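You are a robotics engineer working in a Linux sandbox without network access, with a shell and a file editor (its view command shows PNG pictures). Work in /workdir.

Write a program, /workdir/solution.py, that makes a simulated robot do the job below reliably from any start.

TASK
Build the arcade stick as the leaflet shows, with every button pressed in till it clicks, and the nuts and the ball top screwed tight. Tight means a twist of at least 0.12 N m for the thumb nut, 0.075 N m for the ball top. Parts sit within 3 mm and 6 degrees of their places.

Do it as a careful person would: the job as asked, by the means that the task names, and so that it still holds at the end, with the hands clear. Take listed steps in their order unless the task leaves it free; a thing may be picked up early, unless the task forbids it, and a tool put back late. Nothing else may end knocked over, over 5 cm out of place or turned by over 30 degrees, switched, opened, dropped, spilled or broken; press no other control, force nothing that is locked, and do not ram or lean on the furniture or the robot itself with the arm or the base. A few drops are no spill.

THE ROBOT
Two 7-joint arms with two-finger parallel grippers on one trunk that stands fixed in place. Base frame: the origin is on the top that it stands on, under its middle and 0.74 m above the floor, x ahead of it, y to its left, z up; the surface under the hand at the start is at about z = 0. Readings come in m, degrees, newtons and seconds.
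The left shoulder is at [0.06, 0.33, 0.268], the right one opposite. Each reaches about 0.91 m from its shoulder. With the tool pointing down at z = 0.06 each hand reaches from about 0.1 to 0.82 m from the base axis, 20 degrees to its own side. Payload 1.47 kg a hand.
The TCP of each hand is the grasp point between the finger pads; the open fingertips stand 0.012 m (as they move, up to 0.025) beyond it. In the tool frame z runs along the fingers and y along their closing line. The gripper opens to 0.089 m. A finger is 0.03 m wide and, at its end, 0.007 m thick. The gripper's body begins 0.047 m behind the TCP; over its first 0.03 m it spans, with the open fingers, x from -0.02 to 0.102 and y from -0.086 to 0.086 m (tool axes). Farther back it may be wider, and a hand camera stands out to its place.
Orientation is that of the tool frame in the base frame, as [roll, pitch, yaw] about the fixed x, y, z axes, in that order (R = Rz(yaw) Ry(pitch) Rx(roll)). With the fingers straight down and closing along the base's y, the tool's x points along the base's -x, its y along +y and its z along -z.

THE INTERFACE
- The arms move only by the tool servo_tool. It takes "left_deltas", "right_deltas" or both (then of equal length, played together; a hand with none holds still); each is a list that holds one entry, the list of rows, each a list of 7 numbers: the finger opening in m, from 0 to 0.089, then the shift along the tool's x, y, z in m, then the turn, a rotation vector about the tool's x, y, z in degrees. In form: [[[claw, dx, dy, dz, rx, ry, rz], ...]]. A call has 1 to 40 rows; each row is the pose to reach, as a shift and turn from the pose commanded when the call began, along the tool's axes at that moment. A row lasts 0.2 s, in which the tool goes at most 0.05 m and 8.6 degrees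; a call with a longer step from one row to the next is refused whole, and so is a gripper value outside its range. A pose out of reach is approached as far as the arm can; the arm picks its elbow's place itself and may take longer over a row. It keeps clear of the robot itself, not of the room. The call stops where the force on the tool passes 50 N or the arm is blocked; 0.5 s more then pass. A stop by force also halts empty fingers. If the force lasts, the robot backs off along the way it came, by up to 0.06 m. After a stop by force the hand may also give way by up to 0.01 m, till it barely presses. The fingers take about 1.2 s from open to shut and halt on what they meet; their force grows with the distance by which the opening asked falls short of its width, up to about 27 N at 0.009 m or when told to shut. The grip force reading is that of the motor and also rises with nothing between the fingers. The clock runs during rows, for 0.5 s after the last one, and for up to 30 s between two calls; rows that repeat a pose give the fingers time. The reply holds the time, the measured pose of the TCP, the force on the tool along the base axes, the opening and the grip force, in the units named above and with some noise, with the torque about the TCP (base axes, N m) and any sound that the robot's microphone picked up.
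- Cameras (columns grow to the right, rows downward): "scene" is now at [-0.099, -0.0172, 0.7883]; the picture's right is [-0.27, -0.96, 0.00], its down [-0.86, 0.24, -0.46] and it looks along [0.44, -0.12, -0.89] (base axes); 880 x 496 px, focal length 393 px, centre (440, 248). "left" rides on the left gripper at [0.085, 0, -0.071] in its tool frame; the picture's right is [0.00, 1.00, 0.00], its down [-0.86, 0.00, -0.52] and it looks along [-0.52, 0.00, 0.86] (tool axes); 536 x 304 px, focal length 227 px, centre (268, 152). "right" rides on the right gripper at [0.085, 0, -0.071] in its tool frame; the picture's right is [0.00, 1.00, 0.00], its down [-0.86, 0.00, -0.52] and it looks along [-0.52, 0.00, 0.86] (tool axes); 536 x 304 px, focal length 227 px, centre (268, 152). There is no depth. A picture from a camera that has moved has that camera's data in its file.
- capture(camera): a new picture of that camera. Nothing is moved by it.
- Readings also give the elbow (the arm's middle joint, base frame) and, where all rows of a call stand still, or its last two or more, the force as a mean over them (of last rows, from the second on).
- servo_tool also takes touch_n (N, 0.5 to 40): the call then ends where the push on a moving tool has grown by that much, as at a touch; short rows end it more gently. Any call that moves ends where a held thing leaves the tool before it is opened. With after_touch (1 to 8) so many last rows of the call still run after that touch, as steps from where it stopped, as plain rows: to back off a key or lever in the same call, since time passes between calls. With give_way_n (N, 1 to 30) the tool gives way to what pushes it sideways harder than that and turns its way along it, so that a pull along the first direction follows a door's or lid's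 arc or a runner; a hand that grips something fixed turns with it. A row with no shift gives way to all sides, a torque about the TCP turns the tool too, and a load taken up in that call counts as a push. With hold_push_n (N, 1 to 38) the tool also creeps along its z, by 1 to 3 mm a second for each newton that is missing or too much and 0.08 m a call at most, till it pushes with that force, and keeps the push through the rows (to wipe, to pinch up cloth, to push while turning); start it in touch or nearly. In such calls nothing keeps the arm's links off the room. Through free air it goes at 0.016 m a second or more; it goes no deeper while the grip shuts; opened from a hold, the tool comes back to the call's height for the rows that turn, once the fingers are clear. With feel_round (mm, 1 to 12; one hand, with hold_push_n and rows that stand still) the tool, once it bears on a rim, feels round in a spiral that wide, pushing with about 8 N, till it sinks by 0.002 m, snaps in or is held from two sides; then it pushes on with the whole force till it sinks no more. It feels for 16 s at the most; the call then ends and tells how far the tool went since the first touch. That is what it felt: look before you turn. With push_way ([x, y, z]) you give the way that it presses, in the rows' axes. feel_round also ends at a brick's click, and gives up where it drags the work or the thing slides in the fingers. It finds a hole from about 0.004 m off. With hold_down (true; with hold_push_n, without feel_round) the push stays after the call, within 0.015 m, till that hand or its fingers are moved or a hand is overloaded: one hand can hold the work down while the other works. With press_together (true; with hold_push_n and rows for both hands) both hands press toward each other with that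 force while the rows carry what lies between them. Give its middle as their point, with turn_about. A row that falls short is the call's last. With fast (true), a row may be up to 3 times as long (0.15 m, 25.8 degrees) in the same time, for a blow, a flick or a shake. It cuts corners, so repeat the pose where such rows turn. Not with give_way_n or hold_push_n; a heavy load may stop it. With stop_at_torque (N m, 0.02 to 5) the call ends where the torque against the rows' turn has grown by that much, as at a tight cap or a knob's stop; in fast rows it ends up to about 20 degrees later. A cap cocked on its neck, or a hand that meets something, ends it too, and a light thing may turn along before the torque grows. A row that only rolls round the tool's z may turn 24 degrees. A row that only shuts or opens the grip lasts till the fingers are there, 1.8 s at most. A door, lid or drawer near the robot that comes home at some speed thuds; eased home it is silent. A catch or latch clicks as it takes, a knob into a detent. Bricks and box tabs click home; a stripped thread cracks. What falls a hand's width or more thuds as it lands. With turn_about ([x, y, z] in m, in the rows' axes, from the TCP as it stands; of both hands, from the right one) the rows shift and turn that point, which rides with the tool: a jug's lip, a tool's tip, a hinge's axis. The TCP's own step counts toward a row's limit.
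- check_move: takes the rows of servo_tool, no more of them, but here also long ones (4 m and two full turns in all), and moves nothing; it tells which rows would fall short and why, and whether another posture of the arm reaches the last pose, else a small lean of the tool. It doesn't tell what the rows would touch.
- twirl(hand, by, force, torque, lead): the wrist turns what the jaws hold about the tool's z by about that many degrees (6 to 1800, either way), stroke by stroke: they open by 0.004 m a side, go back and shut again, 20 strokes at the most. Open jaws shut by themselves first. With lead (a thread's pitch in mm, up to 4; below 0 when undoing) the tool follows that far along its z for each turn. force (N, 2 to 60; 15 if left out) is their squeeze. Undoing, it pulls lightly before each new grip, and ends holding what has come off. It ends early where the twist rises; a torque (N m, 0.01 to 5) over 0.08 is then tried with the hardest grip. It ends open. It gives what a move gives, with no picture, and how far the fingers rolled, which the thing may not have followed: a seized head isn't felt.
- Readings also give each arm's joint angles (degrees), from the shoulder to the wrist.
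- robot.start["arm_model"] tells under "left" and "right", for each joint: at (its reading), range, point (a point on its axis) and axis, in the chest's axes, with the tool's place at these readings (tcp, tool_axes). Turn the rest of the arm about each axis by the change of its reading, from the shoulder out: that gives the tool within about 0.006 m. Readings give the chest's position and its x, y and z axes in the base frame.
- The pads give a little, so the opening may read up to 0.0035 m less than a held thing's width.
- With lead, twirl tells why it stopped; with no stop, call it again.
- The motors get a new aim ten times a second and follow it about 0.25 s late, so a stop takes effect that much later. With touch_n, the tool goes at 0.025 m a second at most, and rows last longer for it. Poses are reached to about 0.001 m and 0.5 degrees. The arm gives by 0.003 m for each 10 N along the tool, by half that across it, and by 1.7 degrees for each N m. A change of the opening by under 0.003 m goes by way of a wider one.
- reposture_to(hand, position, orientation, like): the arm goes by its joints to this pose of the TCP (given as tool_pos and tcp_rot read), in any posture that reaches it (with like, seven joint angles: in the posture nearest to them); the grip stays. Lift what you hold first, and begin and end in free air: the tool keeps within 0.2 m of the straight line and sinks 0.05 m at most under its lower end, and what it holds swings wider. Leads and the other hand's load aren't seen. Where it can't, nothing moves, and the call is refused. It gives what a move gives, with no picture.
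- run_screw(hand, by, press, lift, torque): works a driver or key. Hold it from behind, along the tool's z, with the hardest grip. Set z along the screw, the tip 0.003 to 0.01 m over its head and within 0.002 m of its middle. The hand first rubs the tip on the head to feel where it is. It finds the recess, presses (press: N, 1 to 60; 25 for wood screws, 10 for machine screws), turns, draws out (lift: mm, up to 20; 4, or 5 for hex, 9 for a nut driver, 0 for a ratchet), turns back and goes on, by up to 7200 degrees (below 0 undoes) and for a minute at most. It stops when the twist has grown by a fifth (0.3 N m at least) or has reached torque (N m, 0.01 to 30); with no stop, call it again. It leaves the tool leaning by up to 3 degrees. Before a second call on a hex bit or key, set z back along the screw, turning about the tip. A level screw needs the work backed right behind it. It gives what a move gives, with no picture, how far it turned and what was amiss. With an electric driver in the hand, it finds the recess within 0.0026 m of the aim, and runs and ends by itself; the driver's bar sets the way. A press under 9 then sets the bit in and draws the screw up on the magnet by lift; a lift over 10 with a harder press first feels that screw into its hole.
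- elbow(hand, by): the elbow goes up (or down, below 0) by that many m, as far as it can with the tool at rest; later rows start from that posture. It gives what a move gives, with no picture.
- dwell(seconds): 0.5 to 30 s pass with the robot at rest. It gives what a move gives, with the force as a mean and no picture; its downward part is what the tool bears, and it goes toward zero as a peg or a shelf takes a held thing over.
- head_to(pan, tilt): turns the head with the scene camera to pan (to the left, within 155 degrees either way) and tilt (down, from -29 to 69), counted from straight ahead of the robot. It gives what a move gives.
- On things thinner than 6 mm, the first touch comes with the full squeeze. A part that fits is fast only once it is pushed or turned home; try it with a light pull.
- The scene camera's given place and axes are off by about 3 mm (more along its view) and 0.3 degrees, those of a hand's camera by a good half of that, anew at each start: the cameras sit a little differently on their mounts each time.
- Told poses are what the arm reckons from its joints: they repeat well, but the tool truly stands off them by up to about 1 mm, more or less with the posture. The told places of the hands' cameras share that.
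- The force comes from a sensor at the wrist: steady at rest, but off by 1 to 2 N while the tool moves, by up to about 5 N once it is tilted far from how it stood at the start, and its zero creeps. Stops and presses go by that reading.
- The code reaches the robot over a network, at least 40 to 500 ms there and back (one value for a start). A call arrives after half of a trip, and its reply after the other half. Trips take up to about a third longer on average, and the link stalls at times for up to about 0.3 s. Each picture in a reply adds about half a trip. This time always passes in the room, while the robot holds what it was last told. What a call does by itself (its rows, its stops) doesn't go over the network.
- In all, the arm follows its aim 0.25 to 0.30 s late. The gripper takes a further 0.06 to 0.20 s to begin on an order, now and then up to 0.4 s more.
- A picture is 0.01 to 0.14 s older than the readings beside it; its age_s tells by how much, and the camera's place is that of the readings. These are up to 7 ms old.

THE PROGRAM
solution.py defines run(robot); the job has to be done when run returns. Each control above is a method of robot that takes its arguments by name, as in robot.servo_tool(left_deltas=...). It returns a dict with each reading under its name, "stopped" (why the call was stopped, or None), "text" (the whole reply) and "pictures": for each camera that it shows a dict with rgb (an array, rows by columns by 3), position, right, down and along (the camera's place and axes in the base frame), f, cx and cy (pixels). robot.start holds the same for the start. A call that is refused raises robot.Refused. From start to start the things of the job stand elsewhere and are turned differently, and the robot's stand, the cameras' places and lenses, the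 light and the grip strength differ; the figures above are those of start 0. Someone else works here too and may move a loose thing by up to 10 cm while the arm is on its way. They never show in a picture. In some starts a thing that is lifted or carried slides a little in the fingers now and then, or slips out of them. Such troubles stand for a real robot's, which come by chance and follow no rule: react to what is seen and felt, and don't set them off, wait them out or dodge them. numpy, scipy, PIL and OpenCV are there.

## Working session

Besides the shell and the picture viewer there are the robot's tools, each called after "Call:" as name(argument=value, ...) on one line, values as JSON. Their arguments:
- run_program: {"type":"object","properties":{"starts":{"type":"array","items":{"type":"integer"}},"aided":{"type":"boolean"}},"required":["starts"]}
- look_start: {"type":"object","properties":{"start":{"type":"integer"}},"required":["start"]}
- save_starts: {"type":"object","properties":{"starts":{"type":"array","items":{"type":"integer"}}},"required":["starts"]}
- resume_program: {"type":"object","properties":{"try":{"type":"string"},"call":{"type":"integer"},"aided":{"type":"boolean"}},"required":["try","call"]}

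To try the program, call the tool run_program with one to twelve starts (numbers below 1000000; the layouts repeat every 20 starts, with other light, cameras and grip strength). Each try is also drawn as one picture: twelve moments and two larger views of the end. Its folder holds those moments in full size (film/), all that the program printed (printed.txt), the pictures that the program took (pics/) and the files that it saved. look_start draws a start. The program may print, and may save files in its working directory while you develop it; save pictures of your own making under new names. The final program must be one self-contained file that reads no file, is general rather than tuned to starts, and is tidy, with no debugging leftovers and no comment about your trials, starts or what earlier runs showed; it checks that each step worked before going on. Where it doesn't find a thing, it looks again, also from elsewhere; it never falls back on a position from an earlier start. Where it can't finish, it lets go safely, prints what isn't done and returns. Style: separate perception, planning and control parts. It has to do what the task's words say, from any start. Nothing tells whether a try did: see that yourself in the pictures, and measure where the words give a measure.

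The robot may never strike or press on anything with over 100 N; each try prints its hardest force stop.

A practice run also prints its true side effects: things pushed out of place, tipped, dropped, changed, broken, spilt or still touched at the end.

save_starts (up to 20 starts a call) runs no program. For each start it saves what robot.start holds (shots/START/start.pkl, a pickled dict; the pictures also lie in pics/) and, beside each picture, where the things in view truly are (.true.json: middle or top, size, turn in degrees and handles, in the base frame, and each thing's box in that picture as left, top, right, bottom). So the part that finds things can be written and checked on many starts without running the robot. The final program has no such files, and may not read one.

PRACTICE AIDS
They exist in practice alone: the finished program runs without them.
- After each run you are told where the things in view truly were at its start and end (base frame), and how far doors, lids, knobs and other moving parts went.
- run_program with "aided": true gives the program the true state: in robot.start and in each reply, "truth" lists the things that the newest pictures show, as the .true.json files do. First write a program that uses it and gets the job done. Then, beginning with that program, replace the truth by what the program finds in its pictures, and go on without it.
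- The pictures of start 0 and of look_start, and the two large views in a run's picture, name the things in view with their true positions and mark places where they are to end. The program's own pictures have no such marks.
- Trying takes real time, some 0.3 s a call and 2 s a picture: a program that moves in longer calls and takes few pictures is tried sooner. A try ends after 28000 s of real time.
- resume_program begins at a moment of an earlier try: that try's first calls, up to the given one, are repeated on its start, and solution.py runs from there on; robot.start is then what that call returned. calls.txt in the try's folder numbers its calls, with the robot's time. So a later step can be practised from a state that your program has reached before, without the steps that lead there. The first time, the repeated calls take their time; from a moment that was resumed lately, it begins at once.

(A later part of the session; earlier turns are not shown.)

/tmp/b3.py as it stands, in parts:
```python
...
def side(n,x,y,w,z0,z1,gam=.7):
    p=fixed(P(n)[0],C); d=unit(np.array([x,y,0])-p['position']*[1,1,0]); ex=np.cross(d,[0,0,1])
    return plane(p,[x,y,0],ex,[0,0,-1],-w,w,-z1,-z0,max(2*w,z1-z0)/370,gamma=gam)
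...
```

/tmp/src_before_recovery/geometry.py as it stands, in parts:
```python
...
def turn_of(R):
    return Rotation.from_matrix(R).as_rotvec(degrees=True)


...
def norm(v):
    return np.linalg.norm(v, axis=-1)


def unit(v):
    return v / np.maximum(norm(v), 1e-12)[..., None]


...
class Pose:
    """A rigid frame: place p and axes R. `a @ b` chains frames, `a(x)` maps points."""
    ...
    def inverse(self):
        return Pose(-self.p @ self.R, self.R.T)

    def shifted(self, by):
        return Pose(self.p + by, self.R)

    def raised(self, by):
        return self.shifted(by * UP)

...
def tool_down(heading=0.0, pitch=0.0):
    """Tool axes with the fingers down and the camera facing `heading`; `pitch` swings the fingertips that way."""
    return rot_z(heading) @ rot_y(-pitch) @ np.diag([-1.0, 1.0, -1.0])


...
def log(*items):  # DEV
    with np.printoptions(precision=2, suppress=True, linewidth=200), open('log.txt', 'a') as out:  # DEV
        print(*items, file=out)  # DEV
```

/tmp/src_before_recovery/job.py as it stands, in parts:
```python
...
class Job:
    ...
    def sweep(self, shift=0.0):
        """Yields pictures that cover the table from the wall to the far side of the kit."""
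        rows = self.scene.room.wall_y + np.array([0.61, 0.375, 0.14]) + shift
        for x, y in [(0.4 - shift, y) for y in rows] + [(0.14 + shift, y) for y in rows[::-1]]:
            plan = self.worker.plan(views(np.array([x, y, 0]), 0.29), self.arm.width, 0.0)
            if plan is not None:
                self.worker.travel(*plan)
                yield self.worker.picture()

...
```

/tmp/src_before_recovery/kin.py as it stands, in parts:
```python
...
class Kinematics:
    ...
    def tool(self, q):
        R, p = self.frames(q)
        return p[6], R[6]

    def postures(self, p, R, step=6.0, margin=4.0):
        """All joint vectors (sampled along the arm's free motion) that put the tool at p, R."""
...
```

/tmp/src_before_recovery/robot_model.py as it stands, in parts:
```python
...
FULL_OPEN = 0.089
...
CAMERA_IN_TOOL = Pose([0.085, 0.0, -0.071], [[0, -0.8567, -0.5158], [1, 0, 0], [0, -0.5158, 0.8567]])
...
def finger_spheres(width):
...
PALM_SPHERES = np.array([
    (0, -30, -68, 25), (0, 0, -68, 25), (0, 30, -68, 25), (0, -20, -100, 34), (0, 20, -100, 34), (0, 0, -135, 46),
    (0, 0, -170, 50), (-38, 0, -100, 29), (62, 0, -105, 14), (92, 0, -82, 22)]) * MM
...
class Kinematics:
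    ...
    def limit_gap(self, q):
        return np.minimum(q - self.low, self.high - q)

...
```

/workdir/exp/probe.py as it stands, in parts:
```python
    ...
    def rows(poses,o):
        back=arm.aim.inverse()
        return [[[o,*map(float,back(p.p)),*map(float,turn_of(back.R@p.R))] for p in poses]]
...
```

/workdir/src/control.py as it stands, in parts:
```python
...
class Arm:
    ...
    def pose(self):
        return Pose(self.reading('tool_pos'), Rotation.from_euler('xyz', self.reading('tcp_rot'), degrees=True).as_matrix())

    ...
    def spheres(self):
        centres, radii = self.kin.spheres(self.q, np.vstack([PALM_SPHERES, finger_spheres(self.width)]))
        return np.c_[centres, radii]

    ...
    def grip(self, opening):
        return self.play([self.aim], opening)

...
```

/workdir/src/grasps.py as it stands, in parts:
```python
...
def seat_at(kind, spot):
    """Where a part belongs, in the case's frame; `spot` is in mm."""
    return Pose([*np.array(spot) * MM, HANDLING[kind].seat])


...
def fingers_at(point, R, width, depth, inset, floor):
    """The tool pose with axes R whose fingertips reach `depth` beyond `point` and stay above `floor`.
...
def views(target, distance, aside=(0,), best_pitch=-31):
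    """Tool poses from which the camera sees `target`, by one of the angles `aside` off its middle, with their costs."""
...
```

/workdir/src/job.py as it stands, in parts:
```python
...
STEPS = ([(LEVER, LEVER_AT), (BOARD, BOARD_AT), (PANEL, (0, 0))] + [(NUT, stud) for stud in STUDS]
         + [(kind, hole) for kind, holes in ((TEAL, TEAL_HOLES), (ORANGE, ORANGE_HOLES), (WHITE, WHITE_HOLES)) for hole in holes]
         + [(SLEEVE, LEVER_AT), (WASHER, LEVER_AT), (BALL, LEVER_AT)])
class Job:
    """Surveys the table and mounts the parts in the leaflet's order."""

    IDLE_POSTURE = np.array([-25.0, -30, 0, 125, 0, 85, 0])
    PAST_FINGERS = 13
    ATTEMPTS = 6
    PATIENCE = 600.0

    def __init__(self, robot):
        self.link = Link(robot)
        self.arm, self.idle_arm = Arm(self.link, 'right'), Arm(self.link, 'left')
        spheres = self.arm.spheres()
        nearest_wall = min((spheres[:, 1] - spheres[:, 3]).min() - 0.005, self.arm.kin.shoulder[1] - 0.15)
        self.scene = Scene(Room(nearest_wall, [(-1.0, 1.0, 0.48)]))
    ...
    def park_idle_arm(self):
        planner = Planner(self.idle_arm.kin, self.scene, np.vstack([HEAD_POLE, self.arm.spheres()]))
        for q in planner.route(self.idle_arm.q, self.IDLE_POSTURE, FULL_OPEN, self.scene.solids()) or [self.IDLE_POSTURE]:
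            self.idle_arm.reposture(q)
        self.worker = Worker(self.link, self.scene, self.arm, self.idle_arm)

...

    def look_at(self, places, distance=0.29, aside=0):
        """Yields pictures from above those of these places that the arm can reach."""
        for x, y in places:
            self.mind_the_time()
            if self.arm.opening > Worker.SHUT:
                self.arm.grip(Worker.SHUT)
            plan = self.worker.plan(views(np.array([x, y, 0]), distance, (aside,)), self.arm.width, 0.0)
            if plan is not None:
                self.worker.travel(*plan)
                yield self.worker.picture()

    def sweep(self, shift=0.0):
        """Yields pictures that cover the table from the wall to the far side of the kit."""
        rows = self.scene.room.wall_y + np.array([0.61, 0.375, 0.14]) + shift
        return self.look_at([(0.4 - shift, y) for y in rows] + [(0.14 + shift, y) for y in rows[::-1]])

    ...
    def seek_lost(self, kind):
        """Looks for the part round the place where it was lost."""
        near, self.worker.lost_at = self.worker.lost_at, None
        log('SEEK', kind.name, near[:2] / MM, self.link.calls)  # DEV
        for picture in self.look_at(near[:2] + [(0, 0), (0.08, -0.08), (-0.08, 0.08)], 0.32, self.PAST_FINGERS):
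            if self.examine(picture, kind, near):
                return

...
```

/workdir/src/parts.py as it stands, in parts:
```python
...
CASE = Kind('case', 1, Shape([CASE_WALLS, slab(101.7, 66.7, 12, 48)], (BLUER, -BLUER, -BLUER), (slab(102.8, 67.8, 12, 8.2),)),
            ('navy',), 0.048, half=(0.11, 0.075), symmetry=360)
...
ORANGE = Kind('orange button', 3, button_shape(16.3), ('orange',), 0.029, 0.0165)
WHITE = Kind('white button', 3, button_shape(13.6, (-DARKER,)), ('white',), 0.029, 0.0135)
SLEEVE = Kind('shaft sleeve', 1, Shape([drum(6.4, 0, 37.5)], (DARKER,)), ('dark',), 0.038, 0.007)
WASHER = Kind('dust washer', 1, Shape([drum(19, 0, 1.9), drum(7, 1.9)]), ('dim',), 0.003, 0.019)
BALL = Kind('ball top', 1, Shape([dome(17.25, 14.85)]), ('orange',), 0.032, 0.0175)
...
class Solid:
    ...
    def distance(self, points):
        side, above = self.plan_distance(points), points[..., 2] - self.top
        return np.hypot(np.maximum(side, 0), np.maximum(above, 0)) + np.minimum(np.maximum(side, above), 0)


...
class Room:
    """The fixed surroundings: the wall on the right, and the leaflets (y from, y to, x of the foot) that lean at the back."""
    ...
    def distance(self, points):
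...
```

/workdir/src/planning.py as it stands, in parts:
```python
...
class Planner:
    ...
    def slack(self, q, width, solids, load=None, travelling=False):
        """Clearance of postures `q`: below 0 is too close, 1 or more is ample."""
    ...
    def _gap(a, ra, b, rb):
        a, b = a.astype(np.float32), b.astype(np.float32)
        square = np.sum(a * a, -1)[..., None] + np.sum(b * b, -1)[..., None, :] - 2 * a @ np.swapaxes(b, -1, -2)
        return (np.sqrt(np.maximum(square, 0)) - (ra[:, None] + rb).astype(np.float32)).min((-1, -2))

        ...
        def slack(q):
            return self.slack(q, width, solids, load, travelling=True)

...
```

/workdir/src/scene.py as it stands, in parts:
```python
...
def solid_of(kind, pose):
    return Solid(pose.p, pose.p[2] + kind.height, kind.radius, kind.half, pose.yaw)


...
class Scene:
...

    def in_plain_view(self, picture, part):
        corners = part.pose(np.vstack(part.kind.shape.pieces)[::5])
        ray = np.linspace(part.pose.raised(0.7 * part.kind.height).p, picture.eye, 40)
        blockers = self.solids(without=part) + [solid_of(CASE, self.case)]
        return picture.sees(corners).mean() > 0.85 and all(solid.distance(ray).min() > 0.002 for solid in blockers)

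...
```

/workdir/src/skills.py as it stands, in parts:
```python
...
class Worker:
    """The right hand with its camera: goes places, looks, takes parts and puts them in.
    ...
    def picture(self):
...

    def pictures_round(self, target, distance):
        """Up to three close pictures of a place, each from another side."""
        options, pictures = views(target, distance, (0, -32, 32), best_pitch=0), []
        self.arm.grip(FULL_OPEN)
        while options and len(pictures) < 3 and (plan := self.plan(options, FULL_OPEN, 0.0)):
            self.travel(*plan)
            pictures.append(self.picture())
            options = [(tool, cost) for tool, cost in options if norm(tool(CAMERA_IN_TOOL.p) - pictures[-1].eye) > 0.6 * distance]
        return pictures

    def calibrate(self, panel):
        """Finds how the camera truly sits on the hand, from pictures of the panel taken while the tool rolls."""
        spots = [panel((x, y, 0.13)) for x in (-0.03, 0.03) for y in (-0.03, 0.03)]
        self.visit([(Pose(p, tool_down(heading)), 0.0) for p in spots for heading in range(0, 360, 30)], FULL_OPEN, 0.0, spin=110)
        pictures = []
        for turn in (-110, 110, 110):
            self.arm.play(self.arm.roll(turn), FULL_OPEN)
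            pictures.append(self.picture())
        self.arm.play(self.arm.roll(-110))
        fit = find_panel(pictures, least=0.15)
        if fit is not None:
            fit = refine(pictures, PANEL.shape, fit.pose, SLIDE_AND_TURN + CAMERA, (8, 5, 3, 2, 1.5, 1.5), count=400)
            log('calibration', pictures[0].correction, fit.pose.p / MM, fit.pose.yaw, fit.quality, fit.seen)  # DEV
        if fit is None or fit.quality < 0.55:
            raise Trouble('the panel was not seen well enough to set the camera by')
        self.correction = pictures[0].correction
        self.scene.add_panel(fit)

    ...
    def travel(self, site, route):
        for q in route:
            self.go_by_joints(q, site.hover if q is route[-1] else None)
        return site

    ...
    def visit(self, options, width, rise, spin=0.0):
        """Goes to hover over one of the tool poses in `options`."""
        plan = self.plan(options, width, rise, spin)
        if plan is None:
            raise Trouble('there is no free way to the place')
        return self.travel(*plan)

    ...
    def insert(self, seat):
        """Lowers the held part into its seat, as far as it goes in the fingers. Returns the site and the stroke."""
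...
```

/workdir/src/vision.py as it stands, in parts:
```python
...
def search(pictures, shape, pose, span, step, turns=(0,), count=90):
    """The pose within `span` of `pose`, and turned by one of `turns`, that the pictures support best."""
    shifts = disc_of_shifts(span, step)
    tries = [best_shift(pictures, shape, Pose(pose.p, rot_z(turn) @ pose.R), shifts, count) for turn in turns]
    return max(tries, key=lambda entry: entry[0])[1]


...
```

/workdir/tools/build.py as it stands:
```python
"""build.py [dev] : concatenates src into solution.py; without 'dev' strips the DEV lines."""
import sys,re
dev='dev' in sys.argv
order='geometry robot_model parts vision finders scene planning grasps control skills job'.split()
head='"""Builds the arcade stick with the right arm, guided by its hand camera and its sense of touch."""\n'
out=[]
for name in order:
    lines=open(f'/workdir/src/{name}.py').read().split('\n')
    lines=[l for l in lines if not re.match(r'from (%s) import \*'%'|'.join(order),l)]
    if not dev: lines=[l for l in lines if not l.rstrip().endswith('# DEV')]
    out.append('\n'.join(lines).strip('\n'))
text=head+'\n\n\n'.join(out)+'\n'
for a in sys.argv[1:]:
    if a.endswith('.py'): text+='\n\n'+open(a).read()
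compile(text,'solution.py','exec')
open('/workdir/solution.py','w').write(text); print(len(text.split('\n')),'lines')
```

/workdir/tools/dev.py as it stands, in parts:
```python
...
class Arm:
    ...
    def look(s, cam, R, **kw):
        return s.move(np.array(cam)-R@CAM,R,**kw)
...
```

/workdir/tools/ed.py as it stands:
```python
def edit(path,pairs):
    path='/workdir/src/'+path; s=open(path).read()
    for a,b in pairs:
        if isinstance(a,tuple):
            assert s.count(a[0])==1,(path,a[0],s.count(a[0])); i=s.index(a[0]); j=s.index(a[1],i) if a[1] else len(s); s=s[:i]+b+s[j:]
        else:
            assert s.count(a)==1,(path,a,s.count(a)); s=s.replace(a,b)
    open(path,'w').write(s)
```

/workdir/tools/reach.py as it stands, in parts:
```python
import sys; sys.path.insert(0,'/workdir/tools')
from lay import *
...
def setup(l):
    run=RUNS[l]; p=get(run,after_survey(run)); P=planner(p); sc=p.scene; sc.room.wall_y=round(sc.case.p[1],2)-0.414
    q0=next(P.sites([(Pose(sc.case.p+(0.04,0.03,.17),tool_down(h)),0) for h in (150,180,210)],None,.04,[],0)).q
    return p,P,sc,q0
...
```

```bash
cd /workdir; python3 - <<'E'
import sys; sys.path.insert(0,'/workdir/tools')
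from ed import edit
edit('job.py',[
("def look_at(self, places, distance=0.29, aside=0):","def look_at(self, places, opening):"),
('''            if self.arm.opening > Worker.SHUT:
                self.arm.grip(Worker.SHUT)
''','''            if self.arm.opening != opening:
                self.arm.grip(opening)
'''),
("views(np.array([x, y, 0]), distance, (aside,))","views(np.array([x, y, 0]), 0.29)"),
("for y in rows[::-1]])","for y in rows[::-1]], Worker.SHUT)"),
("0.32, self.PAST_FINGERS)","FULL_OPEN)"),("    PAST_FINGERS = 13\n","")])
E
cat tools/reach.py; cat tools/par.sh; cat tools/lay.py
```

```text
import sys; sys.path.insert(0,'/workdir/tools')
from lay import *
def best(P,options,q0,width,solids,rise,load=None,spin=0,slanted=False):
    for site in itertools.islice(P.sites(options,q0,width,solids,rise,load,spin,slanted),8):
        if P.route(q0,site.q,width,P.scene.solids(),load) is not None: return site
def show(a): return f"{a and round(a.cost,1)}{'f' if a and a.q[5]<15 else ''}{'b' if a and abs(a.q[1])>62 else ''}"
def setup(l):
    run=RUNS[l]; p=get(run,after_survey(run)); P=planner(p); sc=p.scene; sc.room.wall_y=round(sc.case.p[1],2)-0.414
    q0=next(P.sites([(Pose(sc.case.p+(0.04,0.03,.17),tool_down(h)),0) for h in (150,180,210)],None,.04,[],0)).q
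    return p,P,sc,q0
def layout(l,limit=8.0):
    p,P,sc,q0=setup(l); out=[]
    for kind,spot in STEPS:
        own=[x for x in sc.candidates(kind) if x.kind is kind]; seat=seat_at(kind,spot)
        if own:
            part=own[0]; r=[]
            for m in manners(part,3):
                r.append(best(P,m.options,q0,m.width+m.play,sc.solids(part),.095,slanted=not m.direct))
                if r[-1] and r[-1].cost<limit: break
            else: out.append(f"{kind.name[:6]}{(part.pose.p[:2]*1000).round().astype(int).tolist()} "+'/'.join(map(show,r)))
            sc.take(part)
        sc.mounted.append((kind,seat))
    print(l,'; '.join(out),flush=True)
if __name__=='__main__':
    for l in eval(sys.argv[1]):
        if l in RUNS: layout(l)
#!/bin/bash
export OMP_NUM_THREADS=1 OPENBLAS_NUM_THREADS=1
python3 /workdir/tools/$1 'range(0,20,2)' > /tmp/r0.txt 2>&1 & python3 /workdir/tools/$1 'range(1,20,2)' > /tmp/r1.txt 2>&1; wait; sort -n -s /tmp/r0.txt /tmp/r1.txt
import sys; sys.path.insert(0,'/workdir/tools')
from st import *
RUNS={int(r[-2:])%20:r for r in [os.path.basename(x) for x in sorted(glob.glob('/workdir/runs/02[237]_start*'))]}
def after_survey(run):
    S=states(run); return next(n for n in sorted(S) if len(S[n]['loose'])>8)
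if __name__=='__main__':
    for l,r in sorted(RUNS.items()):
        s=states(r)[after_survey(r)]; names=[a[0] for a in s['loose']]
        off={k.name:names.count(k.name)-k.count for k in LOOSE_KINDS if names.count(k.name)!=k.count}
        near=[(a[0][:6],*(a[1][:2]*1000).round().astype(int).tolist(),int(1000*norm(a[1][:2]-ARM_FOOT.centre))) for a in s['loose'] if norm(a[1][:2]-ARM_FOOT.centre)<.14]
        print(l,round(s['room'][0],3),round(s['case'][0][1]-s['room'][0],3),[round(x[2],3) for x in s['room'][1]],off,near)
```

```bash
cd /workdir; python3 - <<'E'
import sys; sys.path.insert(0,'/workdir/tools')
from ed import edit
edit('skills.py',[(('''    def pictures_round(self''','''    def calibrate('''),'''    def look(self, options, opening):
        """A picture from one of these tool poses, with the fingers at `opening`; None if the arm can't get to any."""
        if self.arm.opening > opening:
            self.arm.grip(opening)
        plan = self.plan(options, opening, 0.0)
        if plan is None:
            return None
        self.travel(*plan)
        if self.arm.opening < opening:
            self.arm.grip(opening)
        return self.picture()

    def pictures_round(self, target, distance):
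        """Up to three close pictures of a place, each from another side."""
        options, pictures = views(target, distance, (0, -32, 32), best_pitch=0), []
        options = [(tool, cost + 10 * self.scene.behind_case(target, tool(CAMERA_IN_TOOL.p))) for tool, cost in options]
        while options and len(pictures) < 3 and (picture := self.look(options, FULL_OPEN)):
            pictures.append(picture)
            options = [(tool, cost) for tool, cost in options if norm(tool(CAMERA_IN_TOOL.p) - picture.eye) > 0.6 * distance]
        return pictures

''')])
edit('scene.py',[('''    def in_plain_view(self''','''    def behind_case(self, point, eye):
        """Whether the case hides the table under this point from `eye`."""
        depth = solid_of(CASE, self.case).distance(np.linspace(point * (1, 1, 0), eye, 60))
        return bool(depth[0] > 0 > depth.min())

    def in_plain_view(self''')])
edit('job.py',[('''            if self.arm.opening != opening:
                self.arm.grip(opening)
            plan = self.worker.plan(views(np.array([x, y, 0]), 0.29), self.arm.width, 0.0)
            if plan is not None:
                self.worker.travel(*plan)
                yield self.worker.picture()
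''','''            if picture := self.worker.look(views(np.array([x, y, 0]), 0.29), opening):
                yield picture
''')])
E
cat > /tmp/c.py <<'E'
from reach import *
p,P,sc,q0=setup(19); print(sc.room.wall_y,sc.case.p)
print([(x.kind.name[:6],*(x.pose.p[:2]*1000).round().astype(int).tolist()) for x in sc.loose])
part=min(sc.loose,key=lambda x:norm(x.pose.p[:2]-(.083,-.412)))
sc.mounted=[(k,seat_at(k,s)) for k,s in STEPS[:9]]; sc.loose=[x for x in sc.loose if x.kind in (ORANGE,WHITE,SLEEVE,WASHER,BALL) or x is part]
solids=sc.solids(part); K=P.kin
def parts(q,width):
    hand=np.vstack([PALM_SPHERES,finger_spheres(width)]); c,r=K.spheres(q,hand); lo=np.r_[K.link_of,np.full(len(hand),6)]
    wall=c[...,1]-r-sc.room.wall_y; g=norm(c-K.foot_guard[:3])-r-K.foot_guard[3]
    base=P._gap(c[...,lo<=1,:],r[lo<=1],c[...,lo>=4,:],r[lo>=4])
    return dict(wall_link=wall[...,(lo>0)&(lo<6)].min(-1),wall_hand=wall[...,lo==6].min(-1),guard=g[...,lo>0].min(-1),base=base,gi=g[...,lo==6].argmin(-1),wi=wall[...,lo==6].argmin(-1))
for name,width,contact,play,depth,inset in (('flange',.0328,.022,.008,.005,-.007),('flange tight',.0328,.022,.004,.003,-.011),('cap',.0248,.026,.005,.001,.013),('cap',.0248,.026,.005,.001,0),('hook',.012,.022,0,0,.015)):
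    res=[]
    for h in range(0,360,5):
      for pitch in (-63,-58,-53,-48,-42,-35,35,42,48,53,58,63):
        pt=part.pose.raised(contact).p
        R=tool_down(h,pitch)
        if name=='hook': pt=pt+unit(R[:,2]*(1,1,0))*.018
        t=fingers_at(pt,R,width,depth,inset,0.0015); q=K.postures(t,6); q=q[(K.limit_gap(q)>P.LIMIT_MARGIN/2).all(1)]
        if not len(q): continue
        s=P.slack(q,width+play,solids); k=s.argmax(); res.append((s[k],h,pitch,q[k]))
    res.sort(key=lambda r:-r[0])
    for s,h,pitch,q in res[:3]: print(name,inset,round(s,2),h,pitch,q.round(),{k:(round(float(v)*1000) if k[1]!='i' else int(v)) for k,v in parts(q,width+play).items()})
E
cd tools; python3 /tmp/c.py 2>&1 || PYTHONPATH=/workdir/tools python3 /tmp/c.py
```

```text
Traceback (most recent call last):
  File "/tmp/c.py", line 1, in <module>
    from reach import *
ModuleNotFoundError: No module named 'reach'Traceback (most recent call last):
  File "/tmp/c.py", line 1, in <module>
    from reach import *
  File "/workdir/tools/reach.py", line 2, in <module>
    from lay import *
  File "/workdir/tools/lay.py", line 2, in <module>
    from st import *
  File "/workdir/tools/st.py", line 2, in <module>
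    from vis import draw,save,loadpic,glob,time
  File "/workdir/tools/vis.py", line 2, in <module>
    from common import loadpic, save
  File "/workdir/tools/common.py", line 1, in <module>
    import json, pickle, glob, numpy as np, cv2
ModuleNotFoundError: No module named 'cv2'
```

```bash
cd /workdir; sed -i '1s|^|import sys; sys.path.insert(0,"/workdir/tools")\n|' /tmp/c.py; python3 /tmp/c.py
```

```text
-0.494 [ 0.27 -0.08  0.  ]
[('panel', 230, 169), ('thumb ', 416, -446), ('thumb ', 319, -221), ('encode', 406, -62), ('white ', 491, -90), ('thumb ', 416, -175), ('teal b', 349, -281), ('thumb ', 299, -338), ('lever ', 439, 49), ('white ', 485, -271), ('dust w', 527, 83), ('shaft ', 366, 15), ('teal b', 83, -412), ('teal b', 267, -425), ('orange', 195, -337), ('ball t', 240, -241), ('white ', 139, -285), ('orange', 102, -69), ('orange', 19, -167)]
flange -0.007 -0.68 350 -58 [ 42.  24. -61. 161.   6.  65. 156.] {'wall_link': -5, 'wall_hand': 3, 'guard': 14, 'base': 32, 'gi': 20, 'wi': 6}
flange -0.007 -0.71 350 -53 [ 55.  21. -74. 164.   6.  62. 156.] {'wall_link': -2, 'wall_hand': 5, 'guard': 13, 'base': 29, 'gi': 20, 'wi': 39}
flange -0.007 -0.77 350 -48 [ 75.  13. -99. 168.  -2.  60. 162.] {'wall_link': -8, 'wall_hand': 5, 'guard': 13, 'base': 22, 'gi': 20, 'wi': 39}
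flange tight -0.011 -0.42 350 -53 [ 58.  27. -75. 163.  13.  64. 150.] {'wall_link': 2, 'wall_hand': 4, 'guard': 17, 'base': 32, 'gi': 20, 'wi': 6}
flange tight -0.011 -0.44 350 -48 [ 70.  19. -91. 168.   6.  60. 156.] {'wall_link': 1, 'wall_hand': 6, 'guard': 17, 'base': 24, 'gi': 20, 'wi': 6}
flange tight -0.011 -0.49 350 -58 [-132.  -30.  116.  160.   13.   67.  150.] {'wall_link': 0, 'wall_hand': 3, 'guard': 17, 'base': 35, 'gi': 20, 'wi': 6}
cap 0.013 -1.04 350 -63 [ 35.  19. -56. 159.  -1.  72. 162.] {'wall_link': -17, 'wall_hand': 3, 'guard': 10, 'base': 20, 'gi': 20, 'wi': 6}
cap 0.013 -1.12 170 58 [ 52.  15. -75. 163.  -2.  69. -18.] {'wall_link': -13, 'wall_hand': 5, 'guard': 9, 'base': 19, 'gi': 33, 'wi': 6}
cap 0.013 -1.12 350 -58 [ 52.  15. -75. 163.  -2.  69. 162.] {'wall_link': -13, 'wall_hand': 5, 'guard': 9, 'base': 19, 'gi': 20, 'wi': 6}
cap 0 -0.67 350 -58 [ 49.  23. -68. 161.   5.  68. 156.] {'wall_link': -5, 'wall_hand': 3, 'guard': 14, 'base': 28, 'gi': 20, 'wi': 6}
cap 0 -0.74 350 -53 [ 64.  20. -84. 165.   5.  65. 156.] {'wall_link': -2, 'wall_hand': 5, 'guard': 13, 'base': 27, 'gi': 20, 'wi': 6}
cap 0 -0.74 350 -63 [-111.  -80.  111.  153.   44.   95.  114.] {'wall_link': -3, 'wall_hand': 2, 'guard': 15, 'base': 29, 'gi': 20, 'wi': 6}
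hook 0.015 -1.11 165 58 [ 56.  22. -80. 165.   5.  68. -24.] {'wall_link': -14, 'wall_hand': -4, 'guard': 10, 'base': 18, 'gi': 39, 'wi': 6}
hook 0.015 -1.11 345 -58 [ 56.  22. -80. 165.   5.  68. 156.] {'wall_link': -14, 'wall_hand': -4, 'guard': 10, 'base': 18, 'gi': 24, 'wi': 6}
hook 0.015 -1.16 350 -63 [ 38.  18. -60. 162.  -2.  70. 162.] {'wall_link': -14, 'wall_hand': 6, 'guard': 8, 'base': 18, 'gi': 24, 'wi': 6}
```

```bash
cd /workdir; sed -n '1,12p' /tmp/c.py | grep -v "^print(\[" | sed '/^for name/,$d' > /tmp/d.py; cat >> /tmp/d.py <<'E'
for width,back,side in ((.004,.006,0),(.012,.006,0),(.012,0,0),(.012,.011,0),(.004,.012,.008),(.012,.006,.004)):
    res=[]
    for h in range(0,360,5):
      for pitch in (-63,-58,-53,-48,-42,-35,35,42,48,53,58,63):
        R=tool_down(h,pitch); ahead=unit(R[:,2]*(1,1,0)); pt=part.pose.raised(.0275).p+ahead*back+(0,-side,0)
        t=fingers_at(pt,R,width,0,.015,0.0015); q=K.postures(t,4); q=q[(K.limit_gap(q)>P.LIMIT_MARGIN).all(1)]
        if not len(q): continue
        s=P.slack(q,width,solids); k=s.argmax(); res.append((s[k],h,pitch,q[k]))
    res.sort(key=lambda r:-r[0])
    for s,h,pitch,q in res[:3]: print(width,back,side,round(s,2),h,pitch,q.round(),{k:(round(float(v)*1000) if k[1]!='i' else int(v)) for k,v in parts(q,width).items()})
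E
python3 /tmp/d.py
```

```text
-0.494 [ 0.27 -0.08  0.  ]
0.004 0.006 0 -0.34 350 -58 [ 64.  30. -81. 164.  12.  71. 148.] {'wall_link': 3, 'wall_hand': 6, 'guard': 18, 'base': 24, 'gi': 20, 'wi': 6}
0.004 0.006 0 -0.45 350 -63 [ 54.  33. -70. 160.  12.  73. 148.] {'wall_link': 1, 'wall_hand': 4, 'guard': 19, 'base': 26, 'gi': 20, 'wi': 6}
0.004 0.006 0 -0.5 355 -63 [ 48.  20. -64. 161.  -1.  71. 160.] {'wall_link': 4, 'wall_hand': 18, 'guard': 16, 'base': 25, 'gi': 24, 'wi': 6}
0.012 0.006 0 -0.58 350 -63 [ 51.  28. -68. 160.   8.  73. 152.] {'wall_link': 0, 'wall_hand': 4, 'guard': 15, 'base': 22, 'gi': 20, 'wi': 6}
0.012 0.006 0 -0.64 350 -58 [ 62.  21. -82. 164.   4.  70. 156.] {'wall_link': -3, 'wall_hand': 6, 'guard': 14, 'base': 21, 'gi': 20, 'wi': 6}
0.012 0.006 0 -0.68 355 -63 [ 41.  16. -59. 161.  -5.  71. 164.] {'wall_link': -3, 'wall_hand': 18, 'guard': 14, 'base': 22, 'gi': 24, 'wi': 6}
0.012 0 0 -0.47 355 -63 [ 46.  20. -63. 160.  -1.  72. 160.] {'wall_link': 3, 'wall_hand': 17, 'guard': 16, 'base': 24, 'gi': 20, 'wi': 6}
0.012 0 0 -0.48 350 -58 [ 62.  26. -80. 163.   8.  71. 152.] {'wall_link': 2, 'wall_hand': 5, 'guard': 16, 'base': 24, 'gi': 20, 'wi': 6}
0.012 0 0 -0.5 350 -63 [ 50.  29. -67. 159.   8.  73. 152.] {'wall_link': -1, 'wall_hand': 3, 'guard': 17, 'base': 25, 'gi': 20, 'wi': 6}
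0.012 0.011 0 -0.69 350 -63 [ 48.  24. -67. 161.   4.  72. 156.] {'wall_link': -5, 'wall_hand': 5, 'guard': 14, 'base': 20, 'gi': 20, 'wi': 6}
0.012 0.011 0 -0.83 170 58 [ 62.  17. -84. 165.  -1.  69. -20.] {'wall_link': -8, 'wall_hand': 7, 'guard': 12, 'base': 19, 'gi': 39, 'wi': 6}
0.012 0.011 0 -0.83 350 -58 [ 62.  17. -84. 165.  -1.  69. 160.] {'wall_link': -8, 'wall_hand': 7, 'guard': 12, 'base': 19, 'gi': 24, 'wi': 6}
0.004 0.012 0.008 -0.43 355 -63 [ 51.  23. -68. 162.   1.  70. 156.] {'wall_link': 2, 'wall_hand': 10, 'guard': 17, 'base': 25, 'gi': 24, 'wi': 6}
0.004 0.012 0.008 -0.55 350 -53 [ 77.  24. -99. 168.   5.  67. 152.] {'wall_link': -1, 'wall_hand': 1, 'guard': 17, 'base': 21, 'gi': 24, 'wi': 6}
0.004 0.012 0.008 -0.55 170 53 [ 77.  24. -99. 168.   5.  67. -28.] {'wall_link': -1, 'wall_hand': 1, 'guard': 17, 'base': 21, 'gi': 39, 'wi': 6}
0.012 0.006 0.004 -0.48 355 -63 [ 46.  20. -64. 161.  -2.  71. 160.] {'wall_link': 0, 'wall_hand': 14, 'guard': 16, 'base': 25, 'gi': 24, 'wi': 6}
0.012 0.006 0.004 -0.49 170 53 [ 77.  24. -97. 167.   6.  68. -28.] {'wall_link': 2, 'wall_hand': 4, 'guard': 16, 'base': 21, 'gi': 39, 'wi': 6}
0.012 0.006 0.004 -0.49 350 -53 [ 77.  24. -97. 167.   6.  68. 152.] {'wall_link': 2, 'wall_hand': 4, 'guard': 16, 'base': 21, 'gi': 24, 'wi': 6}
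```

```bash
cd /workdir; sed '/^for width/,$d' /tmp/d.py > /tmp/e.py; cat >> /tmp/e.py <<'E'
width=.0368
for h,pitch in ((350,-53),(350,-58),(345,-53),(170,48),(355,-58)):
    t=fingers_at(part.pose.raised(.022).p,tool_down(h,pitch),.0328,.003,-.011,.0015); q=K.postures(t,5); q=q[(K.limit_gap(q)>3).all(1)&(q[:,1]>0)]
    print(h,pitch)
    for x in q[np.argsort(-P.slack(q,width,solids))][:14:2]:
        c,r=K.spheres(x,PALM_SPHERES); lo=np.r_[K.link_of,np.full(len(PALM_SPHERES),6)]; w=c[:,1]-r-sc.room.wall_y
        gaps=[round(1000*float(P._gap(c[a],r[a],c[b],r[b]))) for a,b in ((lo<=1,lo>=4),(lo==1,lo==3),(lo==2,lo>=5),(lo==3,lo==6))]
        o=np.vstack([P.rest_of_robot]); gaps.append(round(1000*float(P._gap(c[lo>0],r[lo>0],o[:,:3],o[:,3]))))
        print('  ',x.round(),'wall',[round(1000*w[lo==k].min()) for k in range(7)],'self',gaps,'z',round(1000*(c[:,2]-r)[(lo>0)&(lo<6)].min()))
E
python3 /tmp/e.py; cat exp/probe.py | head -40; grep -n "check_move" -m3 -A3 runs/030_start2/log.txt | cut -c1-400
```

```text
-0.494 [ 0.27 -0.08  0.  ]
350 -53
   [ 65.  44. -75. 162.  29.  70. 135.] wall [108, 171, 269, 168, 30, 2, 4] self [32, 35, 253, 170, 167] z 105
   [ 60.  33. -75. 163.  19.  65. 145.] wall [107, 169, 218, 121, 15, 2, 4] self [32, 35, 250, 173, 181] z 105
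   [ 67.  51. -75. 161.  35.  73. 130.] wall [108, 172, 288, 184, 37, 1, 4] self [32, 35, 254, 169, 160] z 105
   [ 71.  66. -74. 160.  44.  83. 120.] wall [109, 173, 322, 212, 51, 1, 4] self [32, 35, 257, 162, 145] z 105
   [ 76.  84. -74. 158.  53.  96. 110.] wall [110, 172, 344, 230, 64, 1, 4] self [32, 35, 261, 151, 109] z 105
   [ 54.  22. -74. 164.   7.  63. 155.] wall [106, 166, 166, 69, -1, 3, 4] self [32, 34, 248, 174, 194] z 105
   [ 50.  17. -71. 164.   2.  62. 160.] wall [106, 157, 140, 44, -9, 3, 4] self [32, 34, 247, 174, 199] z 105
350 -58
   [ 48.  30. -64. 160.  13.  67. 150.] wall [105, 177, 189, 93, 4, 0, 3] self [40, 35, 254, 172, 186] z 90
   [ 56.  41. -68. 159.  24.  70. 140.] wall [106, 177, 242, 147, 19, 0, 3] self [40, 35, 256, 170, 173] z 90
   [ 62.  54. -69. 158.  34.  77. 130.] wall [107, 177, 288, 182, 34, -1, 3] self [40, 35, 259, 167, 158] z 90
   [ 68.  68. -70. 156.  43.  86. 120.] wall [108, 177, 321, 210, 48, -1, 3] self [40, 35, 262, 160, 144] z 90
   [ 73.  86. -71. 154.  51.  98. 110.] wall [109, 174, 342, 228, 61, -2, 3] self [40, 35, 262, 149, 116] z 90
   [ 43.  25. -61. 160.   8.  66. 155.] wall [105, 167, 162, 67, -4, 1, 3] self [40, 35, 253, 172, 192] z 90
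   [ 36.  21. -56. 160.   2.  65. 160.] wall [104, 156, 136, 41, -12, 1, 3] self [40, 35, 252, 173, 198] z 90
345 -53
   [ 44.  18. -70. 163.   3.  63. 160.] wall [105, 156, 133, 33, -23, -16, -9] self [34, 35, 248, 173, 198] z 105
   [ 53.  28. -74. 162.  14.  65. 150.] wall [106, 173, 184, 82, -7, -17, -9] self [34, 35, 250, 173, 187] z 105
   [ 58.  39. -75. 161.  25.  68. 140.] wall [107, 175, 235, 134, 8, -17, -9] self [34, 35, 253, 171, 175] z 105
   [ 62.  52. -75. 160.  35.  75. 130.] wall [107, 176, 284, 168, 23, -18, -9] self [34, 35, 256, 168, 160] z 105
   [ 67.  67. -74. 159.  45.  85. 120.] wall [108, 178, 318, 195, 36, -18, -9] self [34, 35, 259, 161, 145] z 105
   [ 71.  85. -74. 157.  53.  98. 110.] wall [109, 176, 340, 213, 48, -19, -9] self [34, 35, 262, 149, 125] z 105
   [ 74.  95. -73. 156.  57. 106. 105.] wall [109, 174, 342, 216, 53, -19, -9] self [34, 35, 259, 140, 91] z 105
170 48
   [ 73.  48. -81. 165.  36.  71. -50.] wall [109, 165, 288, 185, 41, 4, 6] self [44, 34, 249, 170, 163] z 119
   [ 70.  15. -93. 168.   1.  60. -20.] wall [109, 149, 145, 48, -5, 5, 6] self [44, 34, 241, 175, 211] z 119
   [ 77.  72. -78. 163.  50.  87. -65.] wall [110, 169, 337, 225, 61, 3, 6] self [44, 35, 254, 160, 118] z 119
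   [ 75.  63. -79. 164.  46.  80. -60.] wall [109, 168, 323, 214, 55, 3, 6] self [44, 34, 252, 164, 136] z 119
   [ 79.  82. -77. 162.  55.  94. -70.] wall [110, 168, 346, 233, 67, 3, 6] self [44, 35, 256, 153, 100] z 119
   [ 70.  25. -88. 167.  13.  61. -30.] wall [109, 156, 195, 96, 10, 5, 6] self [44, 34, 243, 174, 194] z 119
   [ 73.  10. -98. 168.  -5.  60. -15.] wall [109, 143, 120, 24, -13, 6, 6] self [44, 34, 241, 174, 221] z 119
355 -58
   [ 48.  25. -62. 161.   7.  65. 155.] wall [105, 169, 172, 81, 12, 21, 17] self [37, 35, 251, 173, 191] z 90
   [ 57.  35. -67. 160.  18.  67. 145.] wall [107, 173, 225, 135, 27, 21, 17] self [37, 35, 253, 172, 179] z 90
   [ 61.  41. -68. 160.  23.  69. 140.] wall [107, 173, 252, 163, 35, 20, 17] self [37, 35, 255, 171, 172] z 90
   [ 70.  60. -70. 158.  38.  79. 125.] wall [109, 173, 310, 214, 58, 20, 17] self [37, 35, 259, 165, 150] z 90
   [ 78.  85. -70. 156.  51.  97. 110.] wall [110, 169, 347, 245, 78, 19, 17] self [37, 35, 262, 151, 99] z 90
   [ 72.  67. -70. 157.  43.  84. 120.] wall [109, 172, 326, 227, 65, 19, 17] self [37, 35, 261, 162, 140] z 90
   [ 85. 104. -69. 154.  58. 113. 100.] wall [111, 161, 343, 246, 89, 19, 17] self [37, 35, 252, 133, 25] z 90
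def run(robot):
    import re
    job=Job(robot); job.park_idle_arm(); w=job.worker; arm=job.arm; K=arm.kin
    job.scene.room=Room(-0.77,[(-1,1,.5)])
    base=np.array([.06,-.33,0]); out=[]
    arm.grip(.047)
    def rows(poses,o):
        back=arm.aim.inverse()
        return [[[o,*map(float,back(p.p)),*map(float,turn_of(back.R@p.R))] for p in poses]]
    for az,dh,pitch,zs in ((-30,180,58,(.01,.02,.03,.04,.05,.06,.07,.09,.11,.13,.15,.17)),(-30,180,35,(.01,.02,.03,.05,.07,.11,.15)),(-30,0,-48,(.01,.02,.03,.05,.07,.11,.15)),(-30,150,48,(.02,.03,.07)),(-80,180,48,(.02,.03,.07,.13)),(30,180,48,(.02,.03,.07,.13))):
        d=rot_z(az)@np.array([1.,0,0]); R=tool_down(az+dh,pitch)
        try: w.visit([(Pose(base+r*d+.17*UP,R),10*r) for r in (.15,.18,.22,.26)],.047,0.)
        except (Trouble,robot.Refused) as e: log('no',az,pitch,e); continue
        res=[]
        for z in zs:
            rs=np.r_[.14,.12-.0013*np.arange(39)]
            t=robot.check_move(right_deltas=rows([Pose(base+r*d+z*UP,R) for r in rs],.047))['text']
            m=re.search(r'fall short: rows? (\d+)',t)
            res.append((z,m and round(rs[int(m.group(1))-1]*1000,1)))
        log('A',az,dh,pitch,res, t[:400] if az==30 else '')
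```

```bash
cd /workdir; cut -c1-900 runs/030_start2/log.txt | grep -v "#" | head -12; cut -c1-700 runs/029_start2/log.txt | grep -v "#" | head -20
```

```text
A -30 180 58 [(0.01, None), (0.02, np.float64(84.9)), (0.03, np.float64(100.5)), (0.04, np.float64(104.4)), (0.05, np.float64(104.4)), (0.06, np.float64(104.4)), (0.07, np.float64(104.4)), (0.09, np.float64(103.1)), (0.11, np.float64(94.0)), (0.13, np.float64(94.0)), (0.15, np.float64(92.7)), (0.17, np.float64(90.1))] 
A -30 180 35 [(0.01, np.float64(79.7)), (0.02, np.float64(86.2)), (0.03, np.float64(92.7)), (0.05, np.float64(101.8)), (0.07, np.float64(101.8)), (0.11, np.float64(91.4)), (0.15, np.float64(91.4))] 
A -30 0 -48 [(0.01, np.float64(84.9)), (0.02, np.float64(86.2)), (0.03, np.float64(95.3)), (0.05, np.float64(104.4)), (0.07, np.float64(104.4)), (0.11, np.float64(92.7)), (0.15, np.float64(92.7))] 
A -30 150 48 [(0.02, np.float64(92.7)), (0.03, np.float64(104.4)), (0.07, np.float64(113.5))] 
A -80 180 48 [(0.02, np.float64(74.5)), (0.03, np.float64(84.9)), (0.07, np.float64(94.0)), (0.13, np.float64(90.1))] 
A 30 180 48 [(0.02, np.float64(84.9)), (0.03, np.float64(95.3)), (0.07, np.float64(104.4)), (0.13, np.float64(91.4))] right hand would fall short: row 24, 25, 26, 27, 28, 29, 30, 31, 32, 33, 34, 35, 36, 37, 38, 39, 40 (row 24: the arm would meet the robot's body; short by 0.004 m and 0.0 degrees; no clear posture reaches the last pose from here)
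A 150 48 0.02 [-46. -15.  15. 147.   2.  96.  -3.] ["right hand would fall short: row 2 (row 2: the arm would meet the robot's body; short by 0.049 m and 0.0 degrees; no clear posture reaches the last pose from here)"]
A 150 48 0.05 [-46. -15.  15. 147.   2.  96.  -3.] ["right hand would fall short: row 2 (row 2: the arm would meet the robot's body; short by 0.069 m and 0.0 degrees; no clear posture reaches the last pose from here)"]
A 150 48 0.09 [-46. -15.  15. 147.   2.  96.  -3.] ["right hand would fall short: row 2 (row 2: the arm would meet the robot's body; short by 0.069 m and 0.0 degrees; no clear posture reaches the last pose from here)"]
A 150 48 0.13 [-46. -15.  15. 147.   2.  96.  -3.] ["right hand would fall short: row 2 (row 2: the arm would meet the robot's body; short by 0.058 m and 0.0 degrees; no clear posture reaches the last pose from here)"]
A 150 58 0.02 [-29.  -5.  -1. 142.  -0. 101.   0.] ["right hand would fall short: row 2 (row 2: the arm would meet the robot's body; short by 0.049 m and 0.0 degrees; no clear posture reaches the last pose from here)"]
A 150 58 0.05 [-29.  -5.  -1. 142.  -0. 101.   0.] ["right hand would fall short: row 2 (row 2: the arm would meet the robot's body; short by 0.069 m and 0.0 degrees; no clear posture reaches the last pose from here)"]
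A 150 58 0.09 [-29.  -5.  -1. 142.  -0. 101.   0.] ["right hand would fall short: row 2 (row 2: the arm would meet the robot's body; short by 0.067 m and 0.0 degrees; no clear posture reaches the last pose from here)"]
A 150 58 0.13 [-29.  -5.  -1. 142.  -0. 101.   0.] ["right hand would fall short: row 2 (row 2: the arm would meet the robot's body; short by 0.058 m and 0.0 degrees; no clear posture reaches the last pose from here)"]
A 150 35 0.02 [-29. -29.  -1. 154.  -0.  90.   0.] ["right hand would fall short: row 2 (row 2: the arm would meet the robot's body; short by 0.05 m and 0.0 degrees; no clear posture reaches the last pose from here)"]
A 150 35 0.05 [-29. -29.  -1. 154.  -0.  90.   0.] ["right hand would fall short: row 2 (row 2: the arm would meet the robot's body; short by 0.067 m and 0.0 degrees; no clear posture reaches the last pose from here)"]
A 150 35 0.09 [-29. -29.  -1. 154.  -0.  90.   0.] ["right hand would fall short: row 2 (row 2: the arm would meet the robot's body; short by 0.067 m and 0.0 degrees; no clear posture reaches the last pose from here)"]
A 150 35 0.13 [-29. -29.  -1. 154.  -0.  90.   0.] ["right hand would fall short: row 2 (row 2: the arm would meet the robot's body; short by 0.055 m and 0.0 degrees; no clear posture reaches the last pose from here)"]
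A 150 20 0.02 [-29. -47.  -1. 163.  -0.  84.   1.] ["right hand would fall short: row 2 (row 2: the arm would meet the robot's body; short by 0.058 m and 0.0 degrees; no clear posture reaches the last pose from here)"]
A 150 20 0.05 [-29. -47.  -1. 163.  -0.  84.   1.] ['right hand would fall short: row 2 (row 2: joint 4 at its end (1 is at the shoulder); short by 0.072 m and 0.0 degrees; no clear posture reaches the last pose from here)']
A 150 20 0.09 [-29. -47.  -1. 163.  -0.  84.   1.] ["right hand would fall short: row 2 (row 2: the arm would meet the robot's body; short by 0.063 m and 0.0 degrees; no clear posture reaches the last pose from here)"]
A 150 20 0.13 [-29. -47.  -1. 163.  -0.  84.   1.] ["right hand would fall short: row 2 (row 2: the arm would meet the robot's body; short by 0.052 m and 0.0 degrees; no clear posture reaches the last pose from here)"]
A -30 -58 0.02 [  55.  -36.  -82.  141.  -15.  105. -151.] ["right hand would fall short: row 2 (row 2: the arm would meet the robot's body; short by 0.049 m and 0.0 degrees; no clear posture reaches the last pose from here)"]
A -30 -58 0.05 [  55.  -36.  -82.  141.  -15.  105. -151.] ["right hand would fall short: row 2 (row 2: the arm would meet the robot's body; short by 0.069 m and 0.0 degrees; no clear posture reaches the last pose from here)"]
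A -30 -58 0.09 [  55.  -36.  -82.  141.  -15.  105. -151.] ["right hand would fall short: row 2 (row 2: the arm would meet the robot's body; short by 0.067 m and 0.0 degrees; no clear posture reaches the last pose from here)"]
A -30 -58 0.13 [  55.  -36.  -82.  141.  -15.  105. -151.] ["right hand would fall short: row 2 (row 2: the arm would meet the robot's body; short by 0.058 m and 0.0 degrees; no clear posture reaches the last pose from here)"]
```

```bash
cd /workdir; cat > exp/corner.py <<'E'
def run(robot):
    import re
    job=Job(robot); job.park_idle_arm(); w=job.worker; arm=job.arm; K=arm.kin; P=w.planner
    job.scene.room=Room(-0.494,[(-1,1,.5)])
    B=np.array([.083,-.412,.022])
    def rows(poses,o):
        back=arm.aim.inverse()
        return [[[o,*map(float,back(p.p)),*map(float,turn_of(back.R@p.R))] for p in poses]]
    arm.grip(.037)
    for h0,sign in ((355,-1),(175,1)):
        w.visit([(Pose(B+(r,0,z),tool_down(h0,53*sign)),10*r) for r in (.15,.18,.22,.26) for z in (.13,.15)],.037,0.)
        log('at',arm.q.round(),arm.pose.p)
        for dh,pitch in itertools.product((-5,0,5),(42,48,53,58)):
            res=[]
            for depth,inset,o,side in ((.005,-.007,.041,0),(.005,-.011,.037,0),(.003,-.011,.037,0),(.002,-.013,.037,0),(.003,-.011,.039,.0025),(.002,-.013,.039,.0025),(.005,-.011,.041,.0035)):
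                R=tool_down(h0+dh,pitch*sign); t=fingers_at(B-(0,side,0),R,.0328,depth,inset,.0015)
                path=[t.shifted(-R[:,2]*s) for s in (.15,.1,.07,.05,.04,.03,.02,.015,.01,.005,0,-.002,-.004,-.006)]
                text=robot.check_move(right_deltas=rows(path,o))['text']
                m=re.search(r'fall short: rows? (\d+)',text)
                c=t(np.vstack([PALM_SPHERES,finger_spheres(o)])[:,:3]); r=np.vstack([PALM_SPHERES,finger_spheres(o)])[:,3]
                g=(norm(c-K.foot_guard[:3])-r-K.foot_guard[3]).min()
                res.append(f"{m.group(1) if m else 'ok'}{'' if not m or 'body' in text else '?'}/{g*1000:.0f}")
            log('A',h0+dh,pitch*sign,*res)
E
python3 tools/build.py dev exp/corner.py
```

```text
2484 lines
```

Call:
run_program(starts=[59], aided=true)

```text
start 59: the program ran to its end; ended at 23 s after 173 calls; force stops 0; side effects: none; picture: runs/037_start59/film.png
truly, at the start (base frame, m): encoder board middle [0.408, -0.062, 0.006], turned -75.0 degrees; lever unit middle [0.439, 0.048, 0.042], turned -158.0 degrees; control panel middle [0.231, 0.169, 0.014], turned -27.0 degrees; shaft sleeve middle [0.367, 0.015, 0.019], turned 13.0 degrees; dust washer middle [0.527, 0.083, 0.011], turned 105.0 degrees; thumb nut middle [0.416, -0.446, 0.008], turned -42.0 degrees; thumb nut middle [0.417, -0.175, 0.008], turned -85.0 degrees; thumb nut middle [0.3, -0.338, 0.008], turned -58.0 degrees; thumb nut middle [0.319, -0.222, 0.008], turned 158.0 degrees; orange button middle [0.021, -0.168, 0.014], turned -110.0 degrees; orange button middle [0.103, -0.069, 0.014], turned 55.0 degrees; teal button middle [0.269, -0.424, 0.014], turned -138.0 degrees; teal button middle [0.35, -0.282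, 0.014], turned -153.0 degrees; white button middle [0.486, -0.271, 0.014], turned 158.0 degrees; white button middle [0.493, -0.09, 0.014], turned -56.0 degrees; ball top middle [0.242, -0.24, 0.016], turned 61.0 degrees
truly, at the end (base frame, m): encoder board middle [0.408, -0.062, 0.006], turned -75.0 degrees; lever unit middle [0.439, 0.048, 0.042], turned -158.0 degrees; control panel middle [0.231, 0.169, 0.014], turned -27.0 degrees; shaft sleeve middle [0.367, 0.015, 0.019], turned 13.0 degrees; dust washer middle [0.527, 0.083, 0.011], turned 105.0 degrees; thumb nut middle [0.417, -0.175, 0.008], turned -85.0 degrees; thumb nut middle [0.3, -0.338, 0.008], turned -58.0 degrees; thumb nut middle [0.319, -0.222, 0.008], turned 158.0 degrees; orange button middle [0.021, -0.168, 0.014], turned -110.0 degrees; orange button middle [0.103, -0.069, 0.014], turned 55.0 degrees; orange button middle [0.196, -0.337, 0.014], turned 116.0 degrees; teal button middle [0.269, -0.424, 0.014], turned -138.0 degrees; teal button middle [0.083, -0.412, 0.014], turned 135.0 degrees; teal button middle [0.35, -0.282, 0.014], turned -153.0 degrees; white button middle [0.486, -0.271, 0.014], turned 158.0 degrees; white button middle [0.493, -0.09, 0.014], turned -56.0 degrees
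```

```bash
cd /workdir; cat runs/037*/log.txt | cut -c1-200
```

```text
at [-101.  -31.   82.  137.    8.   98.  147.] [ 0.23 -0.41  0.17]
A 350 -42 5/12 6/15 6/16 6/17 7/17 7/19 7/17
A 350 -48 6/13 6/16 6/17 7/18 7/18 7/19 7/17
A 350 -53 6/13 6/16 7/17 7/18 7/18 7/19 7/17
A 350 -58 6/14 7/16 7/17 7/18 7/18 8/19 7/18
A 355 -42 5/6 5/10 5/11 6/13 6/12 6/14 6/11
A 355 -48 5/10 6/13 6/14 6/16 6/15 7/17 6/14
A 355 -53 6/12 6/14 6/15 6/16 7/16 7/17 7/16
A 355 -58 6/12 6/14 6/15 7/16 7/16 7/17 7/16
A 360 -42 4/0 4/4 4/5 5/7 5/6 5/7 5/4
A 360 -48 4/4 5/7 5/8 5/10 5/9 6/11 6/8
A 360 -53 5/7 5/10 5/11 6/13 6/12 6/14 6/11
A 360 -58 5/10 5/12 6/13 6/14 6/14 6/15 6/13
at [-98. -22.  80. 138.   3.  98. -25.] [ 0.23 -0.41  0.17]
A 170 42 5/12 6/15 6/16 6/17 7/17 7/19 7/17
A 170 48 6/13 6/16 6/17 7/18 7/18 7/19 7/17
A 170 53 6/13 6/16 7/17 7/18 7/18 7/19 7/17
A 170 58 6/14 7/16 7/17 7/18 7/18 8/19 7/18
A 175 42 5/6 5/10 5/11 6/13 6/12 6/14 6/11
A 175 48 5/10 6/13 6/14 6/16 6/15 7/17 6/14
A 175 53 6/12 6/14 6/15 6/16 7/16 7/17 7/16
A 175 58 6/12 6/14 6/15 7/16 7/16 7/17 7/16
A 180 42 4/0 4/4 4/5 5/7 5/6 5/7 5/4
A 180 48 4/4 5/7 5/8 5/10 5/9 6/11 5/8
A 180 53 5/7 5/10 5/11 6/13 6/12 6/14 6/11
A 180 58 5/10 5/12 6/13 6/14 6/14 6/15 6/13
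```

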